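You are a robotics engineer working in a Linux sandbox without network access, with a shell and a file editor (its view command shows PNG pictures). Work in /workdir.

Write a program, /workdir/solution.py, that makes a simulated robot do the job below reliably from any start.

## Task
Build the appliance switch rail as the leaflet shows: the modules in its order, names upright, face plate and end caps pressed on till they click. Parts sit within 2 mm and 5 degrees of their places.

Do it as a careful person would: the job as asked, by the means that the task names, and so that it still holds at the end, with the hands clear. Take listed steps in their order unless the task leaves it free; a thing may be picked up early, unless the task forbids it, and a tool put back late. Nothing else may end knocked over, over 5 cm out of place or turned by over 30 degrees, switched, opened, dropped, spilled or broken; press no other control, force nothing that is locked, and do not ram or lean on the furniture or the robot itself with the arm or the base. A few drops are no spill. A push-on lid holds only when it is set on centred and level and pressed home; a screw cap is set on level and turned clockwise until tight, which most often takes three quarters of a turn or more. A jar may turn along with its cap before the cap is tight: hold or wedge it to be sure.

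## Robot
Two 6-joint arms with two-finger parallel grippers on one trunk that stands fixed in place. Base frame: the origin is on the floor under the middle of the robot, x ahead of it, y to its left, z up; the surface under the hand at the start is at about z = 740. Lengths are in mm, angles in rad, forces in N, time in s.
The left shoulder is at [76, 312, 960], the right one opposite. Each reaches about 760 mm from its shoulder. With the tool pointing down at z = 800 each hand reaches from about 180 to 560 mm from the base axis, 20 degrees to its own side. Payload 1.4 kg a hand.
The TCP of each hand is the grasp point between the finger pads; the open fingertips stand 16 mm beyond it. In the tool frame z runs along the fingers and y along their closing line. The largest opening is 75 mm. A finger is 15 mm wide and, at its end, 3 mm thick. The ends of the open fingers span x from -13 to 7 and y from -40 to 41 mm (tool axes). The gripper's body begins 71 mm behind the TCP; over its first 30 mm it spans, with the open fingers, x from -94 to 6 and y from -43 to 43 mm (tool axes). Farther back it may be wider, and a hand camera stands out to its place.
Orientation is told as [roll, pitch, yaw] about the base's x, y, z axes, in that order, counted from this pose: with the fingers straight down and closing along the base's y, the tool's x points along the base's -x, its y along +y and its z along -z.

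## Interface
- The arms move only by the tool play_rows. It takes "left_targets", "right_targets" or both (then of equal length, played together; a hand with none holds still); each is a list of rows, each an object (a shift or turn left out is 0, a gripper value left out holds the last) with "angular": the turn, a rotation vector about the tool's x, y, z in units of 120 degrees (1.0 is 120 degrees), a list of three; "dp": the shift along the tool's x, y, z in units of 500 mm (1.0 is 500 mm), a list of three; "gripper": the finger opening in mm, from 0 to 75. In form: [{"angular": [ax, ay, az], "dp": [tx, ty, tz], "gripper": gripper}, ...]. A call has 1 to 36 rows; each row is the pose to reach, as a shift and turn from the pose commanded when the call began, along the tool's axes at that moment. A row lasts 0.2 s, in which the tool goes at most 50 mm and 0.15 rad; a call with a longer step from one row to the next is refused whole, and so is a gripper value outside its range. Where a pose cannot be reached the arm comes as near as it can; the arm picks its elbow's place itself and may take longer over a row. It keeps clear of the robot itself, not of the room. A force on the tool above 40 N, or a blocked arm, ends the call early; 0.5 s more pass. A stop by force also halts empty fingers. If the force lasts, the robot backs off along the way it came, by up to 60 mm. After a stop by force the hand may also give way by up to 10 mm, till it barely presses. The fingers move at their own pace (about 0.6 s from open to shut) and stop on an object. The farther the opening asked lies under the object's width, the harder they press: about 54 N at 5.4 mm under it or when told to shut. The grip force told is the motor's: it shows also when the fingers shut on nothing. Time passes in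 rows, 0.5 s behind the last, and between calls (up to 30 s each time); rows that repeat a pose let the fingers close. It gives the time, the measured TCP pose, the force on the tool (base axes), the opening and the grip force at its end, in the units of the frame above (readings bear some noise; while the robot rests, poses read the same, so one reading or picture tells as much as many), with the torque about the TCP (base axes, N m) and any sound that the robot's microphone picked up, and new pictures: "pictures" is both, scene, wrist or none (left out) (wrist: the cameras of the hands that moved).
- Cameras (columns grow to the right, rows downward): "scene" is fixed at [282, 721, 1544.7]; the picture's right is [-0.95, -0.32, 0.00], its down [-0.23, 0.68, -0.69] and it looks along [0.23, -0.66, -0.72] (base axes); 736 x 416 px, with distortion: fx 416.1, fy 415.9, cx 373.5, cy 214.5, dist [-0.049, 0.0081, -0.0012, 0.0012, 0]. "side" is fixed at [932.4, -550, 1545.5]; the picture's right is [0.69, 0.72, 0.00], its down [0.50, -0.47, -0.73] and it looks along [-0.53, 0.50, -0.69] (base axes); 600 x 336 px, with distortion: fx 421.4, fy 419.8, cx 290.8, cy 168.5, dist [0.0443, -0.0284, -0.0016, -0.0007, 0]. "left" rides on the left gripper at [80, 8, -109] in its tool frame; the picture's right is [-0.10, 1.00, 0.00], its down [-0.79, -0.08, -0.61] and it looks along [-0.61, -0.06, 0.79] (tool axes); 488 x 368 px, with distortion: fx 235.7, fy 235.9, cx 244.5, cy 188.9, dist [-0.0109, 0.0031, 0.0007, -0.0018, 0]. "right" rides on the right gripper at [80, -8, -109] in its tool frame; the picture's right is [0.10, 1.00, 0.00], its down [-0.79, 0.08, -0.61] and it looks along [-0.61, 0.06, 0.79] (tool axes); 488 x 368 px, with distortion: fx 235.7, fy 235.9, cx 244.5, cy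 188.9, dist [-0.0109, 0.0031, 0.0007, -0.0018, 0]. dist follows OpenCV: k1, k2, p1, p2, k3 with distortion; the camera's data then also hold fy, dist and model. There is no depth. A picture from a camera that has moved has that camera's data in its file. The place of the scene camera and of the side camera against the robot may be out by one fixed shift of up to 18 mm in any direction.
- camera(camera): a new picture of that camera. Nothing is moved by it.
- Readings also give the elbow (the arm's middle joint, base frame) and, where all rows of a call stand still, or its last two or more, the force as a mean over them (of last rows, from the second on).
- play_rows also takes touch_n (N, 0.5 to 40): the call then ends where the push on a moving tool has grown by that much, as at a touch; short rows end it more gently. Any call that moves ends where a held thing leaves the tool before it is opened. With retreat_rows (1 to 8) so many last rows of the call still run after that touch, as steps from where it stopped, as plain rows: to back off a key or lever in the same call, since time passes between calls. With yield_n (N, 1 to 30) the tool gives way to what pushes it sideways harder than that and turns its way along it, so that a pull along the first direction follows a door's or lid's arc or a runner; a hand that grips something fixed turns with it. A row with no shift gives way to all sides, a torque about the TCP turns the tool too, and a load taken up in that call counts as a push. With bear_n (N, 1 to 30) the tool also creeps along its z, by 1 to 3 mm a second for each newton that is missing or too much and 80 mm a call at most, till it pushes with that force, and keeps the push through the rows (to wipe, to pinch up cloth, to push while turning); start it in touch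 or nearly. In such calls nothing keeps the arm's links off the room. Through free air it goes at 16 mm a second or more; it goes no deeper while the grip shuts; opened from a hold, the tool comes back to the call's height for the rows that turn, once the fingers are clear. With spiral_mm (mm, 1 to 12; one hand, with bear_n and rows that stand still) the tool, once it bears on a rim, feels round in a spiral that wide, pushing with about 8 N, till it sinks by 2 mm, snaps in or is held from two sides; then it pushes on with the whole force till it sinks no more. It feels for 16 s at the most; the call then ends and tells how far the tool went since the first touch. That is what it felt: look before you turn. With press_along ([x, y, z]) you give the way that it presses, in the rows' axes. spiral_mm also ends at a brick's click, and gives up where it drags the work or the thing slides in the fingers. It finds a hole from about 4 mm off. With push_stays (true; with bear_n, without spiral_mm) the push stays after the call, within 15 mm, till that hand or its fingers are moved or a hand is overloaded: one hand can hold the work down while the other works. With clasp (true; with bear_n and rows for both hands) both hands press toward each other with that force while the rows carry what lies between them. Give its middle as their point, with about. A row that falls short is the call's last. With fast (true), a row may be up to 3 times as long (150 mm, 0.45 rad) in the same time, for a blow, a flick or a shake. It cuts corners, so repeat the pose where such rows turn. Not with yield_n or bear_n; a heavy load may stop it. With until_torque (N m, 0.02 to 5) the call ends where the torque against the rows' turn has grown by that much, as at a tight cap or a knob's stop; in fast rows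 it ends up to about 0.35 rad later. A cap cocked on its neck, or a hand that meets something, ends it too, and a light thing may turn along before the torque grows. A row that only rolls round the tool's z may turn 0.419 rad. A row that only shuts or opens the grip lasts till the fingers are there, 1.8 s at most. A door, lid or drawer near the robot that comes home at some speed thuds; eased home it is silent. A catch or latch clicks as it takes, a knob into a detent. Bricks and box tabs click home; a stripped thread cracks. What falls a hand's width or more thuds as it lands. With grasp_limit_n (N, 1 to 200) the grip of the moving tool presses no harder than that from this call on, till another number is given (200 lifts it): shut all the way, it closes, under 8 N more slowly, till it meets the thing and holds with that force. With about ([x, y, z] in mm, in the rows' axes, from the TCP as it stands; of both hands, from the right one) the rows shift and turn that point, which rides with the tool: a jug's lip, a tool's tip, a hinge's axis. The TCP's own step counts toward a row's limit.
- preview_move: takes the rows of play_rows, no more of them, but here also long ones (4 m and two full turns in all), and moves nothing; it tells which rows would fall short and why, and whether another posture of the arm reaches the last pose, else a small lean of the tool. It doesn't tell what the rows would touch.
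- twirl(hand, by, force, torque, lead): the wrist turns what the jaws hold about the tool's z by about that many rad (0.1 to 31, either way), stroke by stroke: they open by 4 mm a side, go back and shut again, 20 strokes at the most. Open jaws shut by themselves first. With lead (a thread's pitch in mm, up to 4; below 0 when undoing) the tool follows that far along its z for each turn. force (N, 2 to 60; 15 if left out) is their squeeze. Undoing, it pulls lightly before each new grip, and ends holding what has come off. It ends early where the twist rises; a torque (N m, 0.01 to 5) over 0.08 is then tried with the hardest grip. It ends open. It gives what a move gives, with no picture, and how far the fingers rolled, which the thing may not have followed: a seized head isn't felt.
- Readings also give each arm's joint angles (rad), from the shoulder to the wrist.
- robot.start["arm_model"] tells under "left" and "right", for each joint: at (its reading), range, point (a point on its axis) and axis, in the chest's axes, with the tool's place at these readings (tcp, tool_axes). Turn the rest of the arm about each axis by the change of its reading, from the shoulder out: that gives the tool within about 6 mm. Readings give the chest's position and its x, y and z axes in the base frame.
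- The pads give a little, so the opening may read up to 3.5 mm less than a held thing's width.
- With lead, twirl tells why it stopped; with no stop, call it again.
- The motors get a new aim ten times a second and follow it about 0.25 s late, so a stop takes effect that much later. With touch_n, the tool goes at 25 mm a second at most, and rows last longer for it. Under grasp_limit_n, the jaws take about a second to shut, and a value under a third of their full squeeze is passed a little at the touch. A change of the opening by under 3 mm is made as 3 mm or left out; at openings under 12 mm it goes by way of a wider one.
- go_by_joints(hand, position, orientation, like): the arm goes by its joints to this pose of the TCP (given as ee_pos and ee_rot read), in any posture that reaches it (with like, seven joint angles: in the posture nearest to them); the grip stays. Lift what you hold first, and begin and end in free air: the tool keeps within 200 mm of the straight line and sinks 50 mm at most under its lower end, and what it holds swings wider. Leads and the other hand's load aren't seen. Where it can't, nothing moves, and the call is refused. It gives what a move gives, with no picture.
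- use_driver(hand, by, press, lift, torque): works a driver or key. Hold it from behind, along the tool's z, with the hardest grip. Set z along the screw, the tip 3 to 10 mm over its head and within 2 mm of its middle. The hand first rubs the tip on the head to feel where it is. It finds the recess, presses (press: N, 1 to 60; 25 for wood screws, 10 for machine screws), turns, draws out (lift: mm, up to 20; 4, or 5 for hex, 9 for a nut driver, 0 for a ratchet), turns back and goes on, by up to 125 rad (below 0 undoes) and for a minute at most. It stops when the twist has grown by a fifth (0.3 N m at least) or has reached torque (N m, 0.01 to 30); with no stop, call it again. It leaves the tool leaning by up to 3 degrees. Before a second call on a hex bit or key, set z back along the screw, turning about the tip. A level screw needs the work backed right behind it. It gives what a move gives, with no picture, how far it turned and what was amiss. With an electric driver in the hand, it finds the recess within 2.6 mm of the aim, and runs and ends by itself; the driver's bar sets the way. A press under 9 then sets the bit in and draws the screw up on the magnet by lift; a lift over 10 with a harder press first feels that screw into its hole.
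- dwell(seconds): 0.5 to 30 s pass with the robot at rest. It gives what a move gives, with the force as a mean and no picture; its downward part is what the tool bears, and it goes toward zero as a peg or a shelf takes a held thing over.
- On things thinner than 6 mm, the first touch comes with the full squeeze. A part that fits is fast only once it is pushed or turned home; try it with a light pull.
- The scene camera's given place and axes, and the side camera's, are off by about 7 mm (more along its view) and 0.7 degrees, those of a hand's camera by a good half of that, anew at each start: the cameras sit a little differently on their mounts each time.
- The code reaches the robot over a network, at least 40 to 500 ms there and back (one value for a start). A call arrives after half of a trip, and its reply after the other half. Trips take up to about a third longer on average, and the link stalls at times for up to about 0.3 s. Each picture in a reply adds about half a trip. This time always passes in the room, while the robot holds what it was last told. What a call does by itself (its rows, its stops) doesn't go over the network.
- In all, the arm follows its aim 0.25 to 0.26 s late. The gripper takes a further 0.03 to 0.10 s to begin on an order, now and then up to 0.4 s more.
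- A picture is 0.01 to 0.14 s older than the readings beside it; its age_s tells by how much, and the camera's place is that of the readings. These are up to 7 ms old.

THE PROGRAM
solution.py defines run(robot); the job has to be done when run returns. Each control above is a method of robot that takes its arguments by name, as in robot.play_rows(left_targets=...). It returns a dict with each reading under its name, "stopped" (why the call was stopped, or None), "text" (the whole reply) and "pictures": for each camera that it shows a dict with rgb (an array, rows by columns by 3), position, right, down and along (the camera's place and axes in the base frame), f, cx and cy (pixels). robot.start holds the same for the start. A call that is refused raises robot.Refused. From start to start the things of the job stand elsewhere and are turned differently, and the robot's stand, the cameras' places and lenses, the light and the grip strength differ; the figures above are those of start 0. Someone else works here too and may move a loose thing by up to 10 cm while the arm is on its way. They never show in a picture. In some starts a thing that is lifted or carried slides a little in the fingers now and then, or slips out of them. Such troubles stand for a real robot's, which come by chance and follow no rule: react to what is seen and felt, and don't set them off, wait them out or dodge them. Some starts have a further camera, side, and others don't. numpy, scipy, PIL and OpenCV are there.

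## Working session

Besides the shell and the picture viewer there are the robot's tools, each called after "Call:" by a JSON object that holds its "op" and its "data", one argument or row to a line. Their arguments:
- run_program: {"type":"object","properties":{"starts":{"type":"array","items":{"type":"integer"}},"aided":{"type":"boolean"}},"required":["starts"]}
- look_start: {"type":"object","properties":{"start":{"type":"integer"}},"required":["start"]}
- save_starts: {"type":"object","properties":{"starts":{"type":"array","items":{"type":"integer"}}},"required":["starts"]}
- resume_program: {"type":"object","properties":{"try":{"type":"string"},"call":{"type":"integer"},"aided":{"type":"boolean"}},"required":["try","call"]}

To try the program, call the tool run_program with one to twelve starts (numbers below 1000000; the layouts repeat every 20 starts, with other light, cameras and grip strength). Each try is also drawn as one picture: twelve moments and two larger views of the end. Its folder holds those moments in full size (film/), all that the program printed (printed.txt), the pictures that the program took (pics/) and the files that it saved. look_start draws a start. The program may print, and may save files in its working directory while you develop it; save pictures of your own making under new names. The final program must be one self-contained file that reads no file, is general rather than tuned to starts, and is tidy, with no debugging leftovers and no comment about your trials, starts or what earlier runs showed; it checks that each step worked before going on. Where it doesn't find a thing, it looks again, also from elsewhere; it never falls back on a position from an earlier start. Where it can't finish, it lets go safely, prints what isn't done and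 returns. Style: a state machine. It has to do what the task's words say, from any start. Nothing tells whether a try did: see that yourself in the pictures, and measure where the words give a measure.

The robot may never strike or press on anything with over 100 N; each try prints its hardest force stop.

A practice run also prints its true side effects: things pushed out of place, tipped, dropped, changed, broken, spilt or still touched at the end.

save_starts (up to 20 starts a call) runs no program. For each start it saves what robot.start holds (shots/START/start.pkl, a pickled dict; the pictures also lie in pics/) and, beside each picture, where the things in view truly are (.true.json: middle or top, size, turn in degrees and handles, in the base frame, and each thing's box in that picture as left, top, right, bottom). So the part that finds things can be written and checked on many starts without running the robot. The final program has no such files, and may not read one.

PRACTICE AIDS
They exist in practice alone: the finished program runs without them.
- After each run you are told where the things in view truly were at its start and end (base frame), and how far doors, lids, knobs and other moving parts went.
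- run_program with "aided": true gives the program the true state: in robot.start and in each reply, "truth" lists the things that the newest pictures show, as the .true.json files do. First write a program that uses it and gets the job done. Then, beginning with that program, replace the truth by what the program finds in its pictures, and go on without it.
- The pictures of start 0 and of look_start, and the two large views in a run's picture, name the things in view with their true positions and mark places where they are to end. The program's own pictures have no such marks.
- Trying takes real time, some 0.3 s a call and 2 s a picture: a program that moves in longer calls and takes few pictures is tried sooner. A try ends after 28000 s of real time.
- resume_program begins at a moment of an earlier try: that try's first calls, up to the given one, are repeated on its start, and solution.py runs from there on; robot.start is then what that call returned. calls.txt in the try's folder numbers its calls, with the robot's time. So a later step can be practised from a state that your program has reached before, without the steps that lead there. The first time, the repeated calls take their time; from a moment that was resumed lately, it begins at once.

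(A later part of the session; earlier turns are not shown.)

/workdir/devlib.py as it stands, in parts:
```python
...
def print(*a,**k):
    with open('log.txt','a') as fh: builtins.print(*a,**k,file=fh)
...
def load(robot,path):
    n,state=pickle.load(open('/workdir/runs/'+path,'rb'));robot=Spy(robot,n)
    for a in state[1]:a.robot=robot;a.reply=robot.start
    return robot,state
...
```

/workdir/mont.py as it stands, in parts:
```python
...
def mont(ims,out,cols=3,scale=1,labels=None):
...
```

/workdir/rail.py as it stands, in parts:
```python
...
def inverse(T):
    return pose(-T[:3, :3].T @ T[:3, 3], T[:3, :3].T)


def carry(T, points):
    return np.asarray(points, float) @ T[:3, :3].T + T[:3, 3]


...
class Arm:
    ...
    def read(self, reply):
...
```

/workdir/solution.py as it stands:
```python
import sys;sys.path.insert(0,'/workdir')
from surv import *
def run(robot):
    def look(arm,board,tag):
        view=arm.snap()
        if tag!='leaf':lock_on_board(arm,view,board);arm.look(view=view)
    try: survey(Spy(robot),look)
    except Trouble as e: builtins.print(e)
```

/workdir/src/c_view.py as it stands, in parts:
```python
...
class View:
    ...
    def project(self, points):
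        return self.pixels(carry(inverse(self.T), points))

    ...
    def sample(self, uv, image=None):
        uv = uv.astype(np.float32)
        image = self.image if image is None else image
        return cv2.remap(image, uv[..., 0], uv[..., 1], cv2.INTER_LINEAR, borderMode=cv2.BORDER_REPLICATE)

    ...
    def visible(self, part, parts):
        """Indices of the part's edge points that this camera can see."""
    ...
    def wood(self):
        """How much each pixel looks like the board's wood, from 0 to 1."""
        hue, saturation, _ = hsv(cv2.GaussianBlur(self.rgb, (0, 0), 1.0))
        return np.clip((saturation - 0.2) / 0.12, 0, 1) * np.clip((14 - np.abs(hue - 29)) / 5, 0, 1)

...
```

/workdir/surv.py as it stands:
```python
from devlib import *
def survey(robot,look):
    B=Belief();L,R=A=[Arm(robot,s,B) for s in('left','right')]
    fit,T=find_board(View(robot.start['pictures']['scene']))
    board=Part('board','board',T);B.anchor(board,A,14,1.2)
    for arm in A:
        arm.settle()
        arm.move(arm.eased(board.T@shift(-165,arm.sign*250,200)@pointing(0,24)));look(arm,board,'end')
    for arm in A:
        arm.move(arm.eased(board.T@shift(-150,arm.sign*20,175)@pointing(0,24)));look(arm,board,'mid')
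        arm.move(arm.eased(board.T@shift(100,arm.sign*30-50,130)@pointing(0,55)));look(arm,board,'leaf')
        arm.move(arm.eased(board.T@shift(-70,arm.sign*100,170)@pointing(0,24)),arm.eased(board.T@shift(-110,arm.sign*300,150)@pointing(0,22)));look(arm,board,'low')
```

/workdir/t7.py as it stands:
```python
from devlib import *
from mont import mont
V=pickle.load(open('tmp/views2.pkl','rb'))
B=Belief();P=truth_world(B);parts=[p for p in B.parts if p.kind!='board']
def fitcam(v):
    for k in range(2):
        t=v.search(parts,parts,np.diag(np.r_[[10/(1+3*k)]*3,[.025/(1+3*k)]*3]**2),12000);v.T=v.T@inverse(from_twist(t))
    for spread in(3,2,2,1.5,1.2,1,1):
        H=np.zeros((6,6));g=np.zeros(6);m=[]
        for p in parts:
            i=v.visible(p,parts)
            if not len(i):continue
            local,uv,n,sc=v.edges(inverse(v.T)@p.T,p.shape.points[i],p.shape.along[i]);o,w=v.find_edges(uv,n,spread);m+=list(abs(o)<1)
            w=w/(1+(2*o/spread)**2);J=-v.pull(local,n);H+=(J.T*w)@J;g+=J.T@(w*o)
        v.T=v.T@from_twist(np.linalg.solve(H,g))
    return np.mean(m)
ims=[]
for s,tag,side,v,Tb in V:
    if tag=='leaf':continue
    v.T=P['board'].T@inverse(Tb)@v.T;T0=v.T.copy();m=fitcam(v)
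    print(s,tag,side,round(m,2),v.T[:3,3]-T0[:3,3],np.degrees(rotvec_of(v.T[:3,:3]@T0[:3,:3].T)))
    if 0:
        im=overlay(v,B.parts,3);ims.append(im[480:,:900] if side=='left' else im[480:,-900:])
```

```bash
cd /workdir && python3 t6.py 43 52; cat mont.py
```

```text
--- 43 end left 0.53
trough 0.3s 0.64 dark (-1,1,-0;-0) | 0.50 None X483,92
grid 0.2s 0.86 dark (-1,1,-0;0) | 0.69 dark X573,73
plate 0.2s 0.82 white (1,0,-1;-0) | 0.64 dark X563,45
cap 0.3s 0.96 dark (-1,-0,1;0) | 0.82 dark X554,147
module 0.4s 0.86 blue (1,1,-0;3) | 0.81 None (0,-0,0;-1) | 0.77 None (-0,0,0;-0) | 0.70 white (0,1,-1;0) | 0.58 None X475,314
--- 43 end right 0.61
trough 0.3s 0.94 white (1,3,-0;0) | 0.79 white X485,32
grid 0.2s 0.63 white X652,45 | 0.63 dark (0,3,-1;-1)
plate 0.2s 0.89 white (1,2,1;-0) | 0.70 white X662,75
cap 0.3s 0.96 dark (0,0,-0;-1) | 0.80 dark X559,-52
module 0.4s 0.86 green (1,2,-0;-2) | 0.81 red (1,2,-0;2) | 0.62 white (1,0,-0;0) | 0.60 white (0,1,-0;-1) | 0.59 None X621,-13
--- 43 mid left 0.59
trough 0.3s 0.96 white (1,-1,-0;0) | 0.77 white X485,59
grid 0.2s 0.72 dark (-1,-1,-0;-0) | 0.67 None X647,72
plate 0.2s 0.86 white (3,-1,-1;1) | 0.81 white X658,72
cap 0.3s 0.92 dark X577,44 | 0.90 dark X574,71
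module 0.3s 0.89 dark (0,-1,-0;4) | 0.73 white (0,-1,0;0) | 0.51 None X616,85 | 0.47 dark X551,10 | 0.47 None X614,134
--- 43 low left 0.61
trough 0.2s 0.30 dark X448,289 | 0.29 None X448,332
grid 0.2s 0.53 None X641,78 | 0.49 white X645,106
plate 0.2s 0.84 white (-1,2,-0;-0) | 0.72 white X654,76
cap 0.3s 0.82 dark (1,1,-1;0) | 0.76 white X502,382
module 0.3s 0.82 white (0,-0,-0;-0) | 0.82 blue (-2,1,1;6) | 0.80 None (-0,0,-0;1) | 0.69 None (-0,-0,0;-2) | 0.55 dark X543,121
--- 43 mid right 0.6
trough 0.3s 0.92 white (1,-0,-0;0) | 0.77 white X485,70
grid 0.2s 0.65 white X649,73 | 0.64 dark (-1,0,0;-0)
plate 0.2s 0.88 white (-1,-0,1;-0) | 0.60 dark X574,45
cap 0.3s 0.93 dark X576,45 | 0.84 dark X578,18
module 0.4s 0.87 dark (0,-1,-0;0) | 0.69 white (1,1,0;0) | 0.53 None X618,30 | 0.46 None X602,56 | 0.45 None X618,4
--- 43 low right 0.57
trough 0.3s 0.86 white X631,69 | 0.80 white X631,51
grid 0.2s 0.57 white X648,65 | 0.57 white X649,38
plate 0.2s 0.83 white (0,-1,-1;-1) | 0.80 white X655,69
cap 0.3s 0.96 dark (1,-1,-2;-1) | 0.75 white X635,8
module 0.4s 0.83 red (0,-0,-0;-0) | 0.80 dark (-0,-1,-1;-1) | 0.68 white (-1,-1,1;1) | 0.50 dark X542,-5 | 0.47 dark X542,-54
--- 52 end left 0.44
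trough 0.3s 0.63 white (-3,3,-0;-1) | 0.48 white X498,93
grid 0.2s 0.60 dark (-2,5,1;-1) | 0.59 dark X569,27
plate 0.2s 0.67 dark X564,48 | 0.61 dark X566,75
cap 0.3s 0.76 dark (-4,-3,4;1) | 0.64 dark X557,147
module 0.4s 0.59 white (-1,1,0;3) | 0.53 white (-1,2,0;-5) | 0.49 dark X555,157 | 0.47 dark X549,32 | 0.45 dark X554,111
--- 52 end right 0.55
trough 0.3s 0.96 white (0,0,-0;0) | 0.75 white X484,28
grid 0.2s 0.77 dark (1,1,-1;-0) | 0.57 dark X574,20
plate 0.2s 0.87 white (-1,-0,1;-0) | 0.76 white X658,73
cap 0.3s 0.95 dark (-0,-0,0;0) | 0.73 white X649,97
module 0.4s 0.89 red (0,-1,-0;-0) | 0.80 green (1,1,-0;2) | 0.66 white (-0,-2,0;-1) | 0.57 dark X555,12 | 0.53 red X477,-225
--- 52 mid left 0.53
trough 0.3s 0.86 white (1,-3,-1;0) | 0.38 dark X483,58
grid 0.2s 0.74 dark (-0,-2,0;0) | 0.61 dark X571,70
plate 0.2s 0.86 white (-0,-2,0;-0) | 0.68 dark X575,42
cap 0.3s 0.73 dark X556,70 | 0.73 dark X556,123
module 0.3s 0.55 dark X620,83 | 0.52 white (1,-2,-0;-0) | 0.47 dark X548,109 | 0.47 dark X619,58 | 0.47 dark X620,33
--- 52 low left 0.47
trough 0.3s 0.29 None X453,291 | 0.27 None X453,329
grid 0.2s 0.38 white X641,106 | 0.32 white X647,79
plate 0.2s 0.52 white (-1,3,-0;0) | 0.18 white X451,279
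cap 0.4s 0.87 dark (1,-0,-1;1) | 0.56 white X517,384
module 0.4s 0.66 white (1,-0,-0;1) | 0.64 yellow (0,-1,0;-3) | 0.58 white (0,-0,0;1) | 0.37 dark X548,120 | 0.36 dark X547,166
--- 52 mid right 0.51
trough 0.3s 0.96 white (0,-1,0;0) | 0.77 white X485,60
grid 0.2s 0.77 dark (-0,-1,-0;-0) | 0.60 dark X569,72
plate 0.2s 0.90 white (0,-1,-0;-0) | 0.85 white X657,73
cap 0.3s 0.83 dark X558,16 | 0.82 dark X556,43
module 0.4s 0.84 green (1,-2,-1;1) | 0.66 yellow (0,0,0;4) | 0.60 dark X554,56 | 0.60 dark X561,-21 | 0.59 dark X554,108
--- 52 low right 0.52
trough 0.3s 0.82 white X634,34 | 0.79 white X634,9
grid 0.2s 0.63 dark X571,19 | 0.57 white X647,68
plate 0.2s 0.87 white (-1,-1,-1;0) | 0.82 white X654,71
cap 0.3s 0.95 dark (-0,0,0;-1) | 0.71 white X650,65
module 0.4s 0.85 red (0,-0,-0;-1) | 0.74 white (0,-0,-0;2) | 0.74 green (0,-0,-0;1) | 0.54 dark X547,-73 | 0.50 dark X618,-49
import cv2,sys,glob,numpy as np
def mont(ims,out,cols=3,scale=1,labels=None):
    r=[]
    for i,im in enumerate(ims):
        im=cv2.resize(im,None,fx=scale,fy=scale,interpolation=cv2.INTER_CUBIC) if scale!=1 else im.copy()
        if labels: cv2.putText(im,str(labels[i]),(4,16),0,0.5,(0,255,255),1)
        r.append(im)
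    h=max(i.shape[0] for i in r);w=max(i.shape[1] for i in r)
    r=[cv2.copyMakeBorder(i,0,h-i.shape[0],0,w-i.shape[1],0) for i in r]
    while len(r)%cols:r.append(np.zeros_like(r[0]))
    cv2.imwrite(out,np.vstack([np.hstack(r[i:i+cols]) for i in range(0,len(r),cols)]),[cv2.IMWRITE_JPEG_QUALITY,92])
if __name__=='__main__':
    fs=sys.argv[4:]
    mont([cv2.imread(f) for f in fs],sys.argv[1],int(sys.argv[2]),float(sys.argv[3]),[f.split('/')[-1] for f in fs])
```

View /workdir/v/a.jpg

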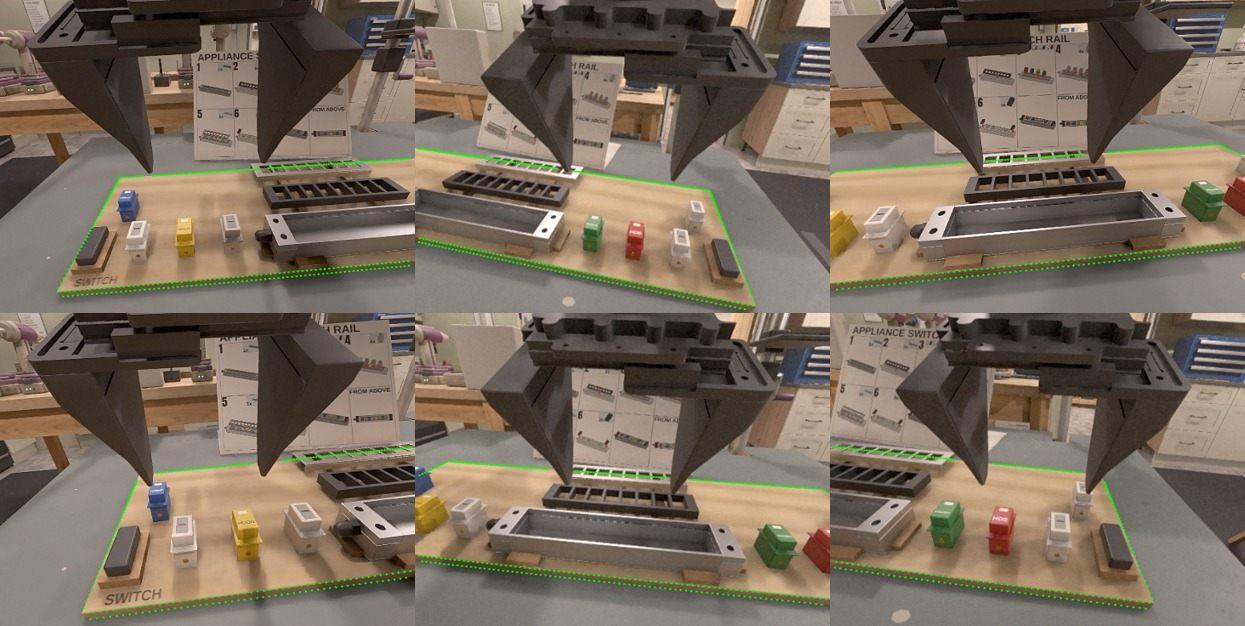

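```bash
cd /workdir && for f in runs/010_start1 runs/011_start1 runs/013_start1 runs/015_start1; do ls $f | head -30 | tr '\n' ' '; echo; done; for f in f1.py f2.py g3.py g4.py g5.py; do echo "#### $f"; cat $f; done
```

```text
calls.txt ck_a.pkl ck_b.pkl ck_blue.pkl ck_fuse1.pkl ck_fuse2.pkl ck_fuse3.pkl ck_fuse4.pkl ck_green.pkl ck_red.pkl ck_yellow.pkl film film.png o002.jpg o005.jpg o007.jpg o009.jpg o011.jpg o014.jpg o019.jpg o021.jpg o023.jpg o026.jpg o028.jpg o030.jpg o033.jpg o036.jpg o038.jpg o040.jpg o043.jpg 
calls.txt ck_p.pkl ck_q.pkl film film.png o191.jpg o193.jpg o196.jpg o198.jpg o200.jpg o202.jpg o204.jpg o206.jpg o208.jpg o210.jpg o212.jpg o214.jpg o216.jpg pics printed.txt replies.pkl solution.py 
calls.txt ck_b.pkl ck_c.pkl ck_d.pkl film film.png o224.jpg o226.jpg o228.jpg o230.jpg o233.jpg o235.jpg pics printed.txt replies.pkl solution.py 
calls.txt film film.png o238.jpg o240.jpg o242.jpg o244.jpg o246.jpg o248.jpg o252.jpg o254.jpg o256.jpg o258.jpg o260.jpg o262.jpg o266.jpg o268.jpg o270.jpg o272.jpg o274.jpg o276.jpg o280.jpg o282.jpg o284.jpg o286.jpg o288.jpg o290.jpg o294.jpg o296.jpg o298.jpg 
#### f1.py
import pickle,cv2,numpy as np
from mont import mont
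log=pickle.load(open('runs/005_start2/log.pkl','rb'))
ims=[]
for side,p,R,r,c in log:
    if c=='g':
        print(side,r[side+'_grip_width'])
        ims.append(cv2.cvtColor((255*(r['pictures'][side]['rgb']/255.)**.8).astype(np.uint8),cv2.COLOR_RGB2BGR)[120:])
mont([ims[0],ims[6],ims[3],ims[9],ims[5],ims[11]],'v/m.jpg',2,1.5)
#### f2.py
import pickle,cv2,numpy as np
from trk import *
from dev import rpy
from mont import mont
np.set_printoptions(precision=2,suppress=True,linewidth=200)
items=[]
def add(key,side,r,pic):
    v=View(pic);C=inv(T_(rpy(r[side+'_ee_rot']),r[side+'_ee_pos']))@v.T0
    items.append((key,side,r[side+'_grip_width'],v,C))
for s in(2,6):
    for side,p,R,r,c in pickle.load(open(f'runs/005_start{s}/log.pkl','rb')):
        if c=='g':add((s,side),side,r,r['pictures'][side])
for s in range(20):
    r=pickle.load(open(f'shots/{s}/start.pkl','rb'))
    for side in('left','right'):add((s,side),side,r,r['pictures'][side])
Cn={}
for side in('left','right'):
    Cs=np.array([lg(i[4]) for i in items if i[1]==side]);print(side,Cs.mean(0),Cs.std(0));Cn[side]=tw(Cs.mean(0));print(np.round(Cn[side],4).tolist())
a75=[(137,236),(158,205),(262,105),(281,72),(286,71),(290,85),(292,130),(290,275)];a30=[(222,232),(236,202),(318,102),(332,67),(337,67),(339,80),(342,130),(345,262)]
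b75=[(652,238),(608,175),(490,92),(472,55),(466,56),(464,66),(467,110),(486,225)];b30=[(552,250),(518,190),(432,100),(416,60),(411,61),(410,70),(414,120),(428,228)]
v=items[0][3];X=[]
for g,A,B in((-1,a75,a30),(1,b75,b30)):
    for a,b in zip(A,B):
        ra,rb=v.ray(np.array([a,b])/1.5+(0,120))@Cn['left'][:3,:3].T;o=Cn['left'][:3,3]
        t=np.linalg.lstsq(np.c_[ra,-rb],np.array([0,g*22.5,0]),rcond=None)[0];X.append(o+ra*t[0]-(0,g*37.5,0))
X=np.array(X);print(X)
rows=[];G=np.repeat([-1,1],8)
for f in(0,8):
    for k in range(7):
        n=[5,14,10,1,4,8,12][k]
        for t in(np.arange(n)+.5)/n:
            w=np.zeros(16);w[f+k]=1-t;w[f+k+1]=t;d=np.zeros(16);d[f+k]=-1;d[f+k+1]=1;rows.append((w,d,k))
Wm=np.array([r[0] for r in rows]);Dm=np.array([r[1] for r in rows]);Kk=np.array([r[2] for r in rows])
def pts(X,side,g):
    m=np.array([1,1 if side=='left' else -1,1]);Y=(X+np.outer(G,(0,g/2,0)))*m;return Wm@Y,Dm@Y,m
keys=sorted({i[0] for i in items});C={k:Cn[k[1]].copy() for k in keys}
def meas(it,Cc,L,sig):
    key,side,g,v,_=it;P,D,m=pts(X,side,g);M=inv(Cc);Q=app(M,P);uv=v.px(Q);t=v.px(Q+.01*D@M[:3,:3].T)-uv;t/=np.linalg.norm(t,axis=1)[:,None];n=np.c_[-t[:,1],t[:,0]]
    off,w=measure(v,uv,n,L,sig)
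    if g<20:w=w*(Kk<3)
    return Q,uv,n,off,w,M,m
for key in keys:
    it=[i for i in items if i[0]==key][0];v=it[3];best=[]
    Q,uv,n,*_=meas(it,C[key],3,1)
    gx=cv2.GaussianBlur(v.img.sum(2),(0,0),1.)
    c=np.array(np.meshgrid(*[np.arange(-7,7.1,1.)]*3)).reshape(3,-1).T
    U=v.px(Q[None]+c[:,None]);sg=np.where(np.arange(len(Q))<len(Q)//2,1,-1)*(1 if key[1]=='left' else -1)
    f=lambda U:cv2.remap(gx,U[...,0].astype('f'),U[...,1].astype('f'),1)
    e=(f(U-1.5*n)-f(U+1.5*n))*sg;sc=(e/(np.abs(e)+40)).sum(1);C[key]=C[key]@T_(p=-c[sc.argmax()])
X0=X.copy()
for L,sig in[(5,3),(4,2),(4,2),(3,1.5),(3,1.2),(3,1.2),(3,1),(3,1)]:
    N=48+6*len(keys);H=np.zeros((N,N));gg=np.zeros(N);H[:48,:48]=np.eye(48)*.05;gg[:48]=.05*(X0-X).ravel()
    for j,key in enumerate(keys):
        s=slice(48+6*j,54+6*j);pr=1/np.array([2.5]*3+[.005]*3)**2;H[s,s]+=np.diag(pr);gg[s]-=pr*lg(inv(Cn[key[1]])@C[key])
    for it in items:
        j=keys.index(it[0]);Q,uv,n,off,w,M,m=meas(it,C[it[0]],L,sig);a=jac(it[3],Q,n)
        J=np.zeros((len(Q),N));J[:,:48]=(Wm[:,:,None]*((a@M[:3,:3])*m)[:,None]).reshape(-1,48);J[:,48+6*j:54+6*j]=-np.c_[a,np.cross(Q,a)]
        ww=w/(1+(off/sig*2)**2);H+=J.T@(J*ww[:,None]);gg+=J.T@(ww*off)
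    x=np.linalg.solve(H,gg);X=X+x[:48].reshape(16,3)
    for j,key in enumerate(keys):C[key]=C[key]@tw(x[48+6*j:54+6*j])
print(X)
O=np.array([np.r_[C[k][:3,3]-Cn[k[1]][:3,3],np.degrees(lg(inv(Cn[k[1]])@C[k])[3:])] for k in keys]);print(O.mean(0),O.std(0),np.abs(O).max(0))
pickle.dump((X,C,Cn),open('v/fing.pkl','wb'))
ims=[]
for it in items[:6:2]+items[24:33]:
    Q,uv,n,off,w,M,m=meas(it,C[it[0]],3,1);im=cv2.resize(it[3].rgb[...,::-1],None,fx=1.2,fy=1.2)
    for u in uv:cv2.circle(im,tuple(np.round(((u+.5)*1.2-.5)*16).astype(int)),12,(0,255,0),-1,cv2.LINE_AA,4)
    ims.append(im[160:390,40:560])
mont(ims,'v/m.jpg',3)
#### g3.py
import pickle,time,trk
from trk import *
from mont import mont
np.set_printoptions(precision=2,suppress=True,linewidth=200)
V=pickle.load(open('v/V.pkl','rb'))
V=[v for k,v in enumerate(V) if k not in(6,15+24+21)]
d=dict(DIM);S0=shapes(d)
free=[k for k in d if k not in('ghy','ft')]
for it,(L,sig) in enumerate([(5,3),(5,2.5),(4,2),(4,2),(3,1.5),(3,1.2),(3,1.2)]):
    S=shapes(d,S0);W=truth_world(S)
    dS={}
    for k in free:
        e=dict(d);e[k]+=.01;S2=shapes(e,S0)
        for n in S:dS.setdefault(n,[]).append((S2[n].P-S[n].P)/.01)
    dS={id(S[n]):np.array(a) for n,a in dS.items()}
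    m=len(free);H=np.eye(m)*2;g=np.zeros(m);res={}
    for v in V:
        if v.T[2,3]>1020:continue
        out=fit(v,W,((L,sig),(L,sig)));Hv=np.eye(m+6)*1e-3;gv=np.zeros(m+6)
        for b,i,mm,n,w in out:
            M=inv(v.T)@b.T;Q=app(M,b.shape.P[i]);r=((mm-v.px(Q))*n).sum(1);a=jac(v,Q,n)
            J=np.c_[np.einsum('knj,nj->nk',dS[id(b.shape)][:,i],a@M[:3,:3]),-a,-np.cross(Q,a)]
            ww=w/(1+(r/(sig*.5))**2)*(Q[:,2]<260);Hv+=J.T@(J*ww[:,None]);gv+=J.T@(ww*r)
        X=Hv[:m,m:]@np.linalg.inv(Hv[m:,m:]);H+=Hv[:m,:m]-X@Hv[m:,:m];g+=gv[:m]-X@gv[m:]
    x=np.linalg.solve(H,g)
    for k,a in zip(free,x):d[k]+=a
    print({k:round(float(a),2) for k,a in d.items()})
pickle.dump((d,V),open('v/V2.pkl','wb'))
#### g4.py
import pickle
from trk import *
np.set_printoptions(precision=1,suppress=True,linewidth=200)
d,V=pickle.load(open('v/V2.pkl','rb'));X,C,Cn=pickle.load(open('v/fing.pkl','rb'))
for v in V:
    if v.s==6 and v.side=='left':continue
    T=v.T@inv(C[(v.s,v.side)]);r=Rot.from_matrix(T[:3,:3]@v.Tread[:3,:3].T).as_rotvec(degrees=True)
    print(v.s,v.side[0],v.Tread[:3,3].round().astype(int),'dp',T[:3,3]-v.Tread[:3,3],'base',r,'tool',v.Tread[:3,:3].T@r,'q',v.q[[0,3,5]])
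#### g5.py
import pickle
from trk import *
from dev import Arm
np.set_printoptions(precision=1,suppress=True,linewidth=200)
d,V=pickle.load(open('v/V2.pkl','rb'));X,C,Cn=pickle.load(open('v/fing.pkl','rb'))
st=pickle.load(open('shots/1/start.pkl','rb'))
for key in sorted({(v.s,v.side) for v in V}):
    A=Arm(st,key[1]);F=[];Y=[]
    for v in V:
        if (v.s,v.side)!=key:continue
        T=v.T@inv(C[key]);Y.append(np.r_[T[:3,3]-v.Tread[:3,3],Rot.from_matrix(T[:3,:3]@v.Tread[:3,:3].T).as_rotvec()])
        p,R,J=A.fk(v.q,True);Z=np.zeros((3,3))
        F.append(np.hstack([J,np.vstack([E3,Z]),np.vstack([R,Z]),np.vstack([Z,R])]))
    F=np.array(F);Y=np.array(Y);w=np.array([1,1,1,200,200,200.]);pr=np.array([.02,.02,.03,.05,.05,.05,5,5,5,5,5,5,.01,.01,.01])
    Fw=(F*w[:,None]).reshape(-1,15);x=np.linalg.solve(Fw.T@Fw+np.diag(1/pr**2),Fw.T@(Y*w).ravel())
    r=Y-F@x;print(key,np.degrees(x[:6]),x[6:12],np.degrees(x[12:]),'rms',r[:,:3].std(0),np.degrees(r[:,3:].std(0)).round(2).tolist(),'max',np.abs(r[:,:3]).max(0))
```

```bash
cd /workdir && for f in 010_start1 011_start1 013_start1 015_start1; do echo "#### $f"; cat runs/$f/solution.py; done
```

```text
#### 010_start1
import sys;sys.path.insert(0,'/workdir')
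from devlib import *
def run(robot):
    robot=Spy(robot);B=Belief();L,R=A=[Arm(robot,s,B) for s in('left','right')];P=truth_world(B)
    g,tr,pl=P['grid'],P['trough'],P['plate']
    def park(a): travel(a,shift(330,330*a.sign,960)@pointing(0,0),900)
    def finish(a,seat,op,name):
        part=a.held;a.look(touching=True);print('== seat',part.name,tw(inverse(seat)@part.world),tr_(robot,name,part.world[:3,3]))
        let_go(a,op,seat);B.loosen(tr,spread6(.5,0,0,.1));B.loosen(g,spread6(.5,0,0,.1));a.move(a.eased(raised(a.tool,35)),pace=14);a.look();print('== left',tw(part.T),tw(g.T),tw(tr.T),tr_(robot,name,part.world[:3,3]))
    R.move(shift(470,-200,1000)@pointing(0,10));R.look();park(R)
    L.move(shift(470,200,1000)@pointing(0,10));L.look()
    G=Grasp((-2,103,9.5),0,33,43.85,58);take(L,pl,G);print('plate',L.opening,tw(G.T@pl.T))
    set_down(L,shift(390,215,740),58);print('plate',tw(pl.T),tr_(robot,'plate'))
    save('a',(B,A,P),A)
    take(L,g,Grasp((1,0,7),0,32,61.1,75));finish(L,fit_grid(L,tr),75,'grid')
    park(L)
    def mg(a,t=10): return Grasp((0,0,34),-90*a.sign,t,30,46)
    take(R,P['red'],mg(R));set_down(R,shift(400,-10,740),46);print('red',tw(P['red'].T),tr_(robot,'red'));park(R)
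    save('b',(B,A,P),A)
    last=None
    for a,n,k,t in[(L,'red',0,10),(L,'blue',2,5),(L,'yellow',4,12),(R,'green',6,12),(R,'fuse4',5,18),(R,'fuse3',7,10),(L,'fuse2',3,10),(L,'fuse1',1,10)]:
        if last and last is not a:park(last)
        last=a
        take(a,P[n],mg(a,t));finish(a,fit_module(a,g,k),42,n[:4])
        save(n,(B,A,P),A)
#### 011_start1
import sys;sys.path.insert(0,'/workdir')
from devlib import *
def run(robot):
    robot,(B,A,P)=load(robot,'010_start1/ck_fuse1.pkl');L,R=A
    g,tr,pl=P['grid'],P['trough'],P['plate']
    G=Grasp((0,0,3.5),-90,12,54,70);take(L,pl,G);print('plate',L.opening,tw(G.T@pl.T))
    seat=lambda:g.T@shift(z=GRID_SINK)
    c=np.array([-15.7,0,11.5])
    def at(x,y,z,roll): return seat()@shift(x,y,12.2+z)@about(c,turn(Y,-roll))
    def show(k): print('==',k,tw(inverse(seat())@pl.world),'edge',carry(inverse(seat())@pl.world,c)-c,'F',L.force,tr_(robot,'plate'))
    bring(L,at(-2.5,0,22,8),822);show('over')
    save('p',(B,A,P),A)
    home_in(L,lambda:at(-2.5,0,4,8)@inverse(pl.T),1.2);show('hover')
    f0=np.zeros(3)
    def go(k,st):
        nonlocal f0
        print('click',lead_part(L,st,f0));f0=st[-1][1];L.look(touching=True);show(k)
    go('down',[(at(-2.5,0,-2,8),-Z,4),(at(-2.5,0,-2,8),-Z,1)])
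    T=at(-2.5,0,-3,8)
    go('wiggle',[(T,-2*Z+2.5*Y,3),(T,-2*Z-2.5*Y,6),(T,-2*Z+2.5*Y,6),(T,-2*Z,3)])
    go('x',[(at(0,0,-4,8),-2*Z+3*X,5),(at(0,0,-4,8),-2*Z+3*X,1)])
    go('level',[(at(0,0,-6,0),-3*Z+2*X,5),(at(0,0,-12,0),-3*Z,4)])
    for f in(8,14,20):go(f,[(at(0,0,-12.2,0),-f*Z,5),(at(0,0,-12.2,0),-f*Z,2)])
    save('q',(B,A,P),A)
    r=robot.play_rows(left_targets=[{'dp':[0,0,0]}]*10,bear_n=28,press_along=list(L.reading[:3,:3].T@-Z));print(r['text']);print(tr_(robot,'plate'))
    r=robot.dwell(seconds=1);print(r['text'][:200])
#### 013_start1
import sys;sys.path.insert(0,'/workdir')
from devlib import *
def run(robot):
    robot,(B,A,P)=load(robot,'011_start1/ck_q.pkl');L,R=A;L.adrift=R.adrift=False
    g,tr,pl=P['grid'],P['trough'],P['plate']
    seat=lambda:g.T@shift(z=GRID_SINK)
    print('snap',L.bear(28),tr_(robot,'plate'))
    lead_part(L,[(pl.world,0*Z,6),(pl.world,0*Z,1)],-25*Z);print('relaxed',L.force,(L.ordered-L.q)*1000,L.sag*1000)
    let_go(L,70,seat());L.move(raised(L.tool,35),pace=14);print('free',(L.ordered-L.q)*1000,L.sag*1000,L.lag*1000)
    L.settle();print('after go',(L.ordered-L.q)*1000)
    for k in range(2):
        goal=raised(L.tool,10);L.move(goal,pace=14);print('miss',tw(inverse(goal)@L.tool),(L.ordered-L.q)*1000,L.sag*1000)
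    L.look()
    save('b',(B,A,P),A)
    cap=P['capL']
    G=Grasp((0,0,14.5),-90,15,53,70)
    take(L,cap,G);print('cap',L.opening,tw(G.T@cap.T))
    seatc=lambda:tr.T@shift(0,CAP_Y,TROUGH_HIGH-PIN_LONG)
    bring(L,raised(seatc(),35),822)
    save('c',(B,A,P),A)
    print(tr_(robot,'cap'))
    home_in(L,lambda:raised(seatc(),PIN_LONG+4)@inverse(cap.T),1.0);print(tw(inverse(seatc())@cap.world),tr_(robot,'cap'))
    save('d',(B,A,P),A)
#### 015_start1
import sys;sys.path.insert(0,'/workdir')
from devlib import *
def run(robot):
    robot,(B,A,P)=load(robot,'013_start1/ck_d.pkl');L,R=A
    tr,cap=P['trough'],P['capL']
    seat=lambda:tr.T@shift(0,CAP_Y,TROUGH_HIGH-PIN_LONG)
    def show(k): print('==',k,tw(inverse(seat())@cap.world),'pin',carry(inverse(seat())@cap.world,(-14,0,0))-(-14,0,PIN_LONG),'F',L.force,tr_(robot,'cap',cap.world[:3,3]))
    c=np.array([-17.5,0,0])
    for x,y in[(0,0),(0,1.5),(-1.5,-1),(1.5,1),(0,2.5),(0,-1.5)]:
        at=lambda back,z,roll:seat()@shift(x+back,y+.5,PIN_LONG+z)@about(c,turn(Y,-roll))
        L.move(at(2.5,8,16)@inverse(cap.T),pace=14)
        home_in(L,lambda:at(2.5,3,16)@inverse(cap.T),1.2);show(f'hover {x} {y}')
        lead_part(L,[(at(2.5,-2,16),-Z,4),(at(2.5,-2,16),-Z,1)]);L.look(touching=True);show('down')
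        lead_part(L,[(at(0,-3,16),-2*Z-2.5*X,5),(at(0,-3,16),-2*Z-2.5*X,1)],-Z);L.look(touching=True);show('push')
        lead_part(L,[(at(0,-4,8),-2*Z-1.5*X,3),(at(0,-5,0),-2*Z-.5*X,3),(at(0,-9,0),-3*Z,3),(at(0,-9,0),-3*Z,1)],-2*Z-2.5*X);L.look(touching=True);show('level')
        lead_part(L,[(cap.world,0*Z,2),(raised(cap.world,16),0*Z,5)],-3*Z)
```

```bash
cd /workdir && cat > t8.py <<'E'
from devlib import *
src=open('t7.py').read().split('ims=[]')[0];exec(src)
def tint(view,part,parts):
    index, shape = view.visible(part, parts), part.shape
    rays = carry(inverse(part.world), view.T[:3, 3]) - shape.points[index]
    normals = shape.normals[index]
    facing = np.einsum("nkj,nj->nk", normals, rays) > 0.3 * np.linalg.norm(rays, axis=1, keepdims=True)
    inside = (shape.points[index, None] - 2.5 * normals[:, ::-1])[facing]
    if len(inside)<30:return None
    return np.median(view.sample(view.project(carry(part.world, inside))[None], view.rgb)[0], axis=0)
res={}
for s,tag,side,v,Tb in V:
    if tag=='leaf':continue
    v.T=P['board'].T@inverse(Tb)@v.T;fitcam(v)
    w=(v.wood()>.9)&(v.mask==0);wood=np.percentile(v.rgb[w],60,axis=0)
    if tag=='mid':print(s,side,wood,w.mean().round(2),v.brightness.round(2))
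    for p in parts:
        c=tint(v,p,parts)
        if c is None:continue
        r=np.log((c+3)/(wood+3));res.setdefault(p.name.rstrip('1234LR'),[]).append([r[0]-r[1],r[2]-r[1],r[1]])
np.set_printoptions(precision=2)
for k,a in res.items():
    a=np.array(a);print(k,len(a),'mean',a.mean(0),'min',a.min(0),'max',a.max(0))
E
python3 t8.py
```

```text
40 left [182. 143. 105.] 0.24 0.71
40 right [161. 126.  92.] 0.24 0.62
43 left [145. 108.  79.] 0.28 0.59
43 right [141. 107.  77.] 0.26 0.6
47 left [137. 100.  73.] 0.27 0.6
47 right [138. 104.  76.] 0.25 0.62
52 left [138. 113.  83.] 0.25 0.53
52 right [134. 108.  81.] 0.2 0.51
53 left [172. 129.  97.] 0.22 0.68
53 right [179. 141. 106.] 0.24 0.69
54 left [149. 116.  86.] 0.23 0.54
54 right [115.  96.  74.] 0.2 0.43
trough 36 mean [-0.15  0.26 -0.01] min [-0.19  0.22 -0.25] max [-0.08  0.32  0.24]
grid 36 mean [-0.14  0.26 -0.7 ] min [-0.17  0.21 -0.95] max [-0.11  0.3  -0.48]
plate 36 mean [-0.14  0.24  0.05] min [-0.17  0.19 -0.28] max [-0.09  0.29  0.37]
fuse 63 mean [-0.1   0.18  0.04] min [-0.16  0.06 -0.42] max [-0.03  0.25  0.31]
blue 19 mean [-0.43  0.78 -0.76] min [-0.64  0.64 -1.08] max [-0.28  0.94 -0.46]
yellow 24 mean [ 0.08 -0.95 -0.12] min [ 0.03 -1.34 -0.34] max [ 0.12 -0.3   0.1 ]
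cap 24 mean [ 0.01  0.13 -0.91] min [-0.17 -0.06 -1.26] max [ 0.14  0.29 -0.55]
red 23 mean [ 0.94  0.02 -1.32] min [ 0.73 -0.21 -1.7 ] max [ 1.13  0.19 -0.96]
green 24 mean [-0.71 -0.41 -0.55] min [-0.85 -0.55 -0.89] max [-0.59 -0.27 -0.27]
```

```bash
cd /workdir && cat > t9.py <<'E'
from devlib import *
from mont import mont
V=pickle.load(open('tmp/views2.pkl','rb'))
ims=[cv2.rotate(cv2.cvtColor(v.rgb,cv2.COLOR_RGB2BGR),cv2.ROTATE_180) for s,tag,side,v,Tb in V if tag=='leaf' and s in(43,52)]
mont(ims,'v/a.jpg',2,1.5)
E
python3 t9.py
```

```text
(no output)
```

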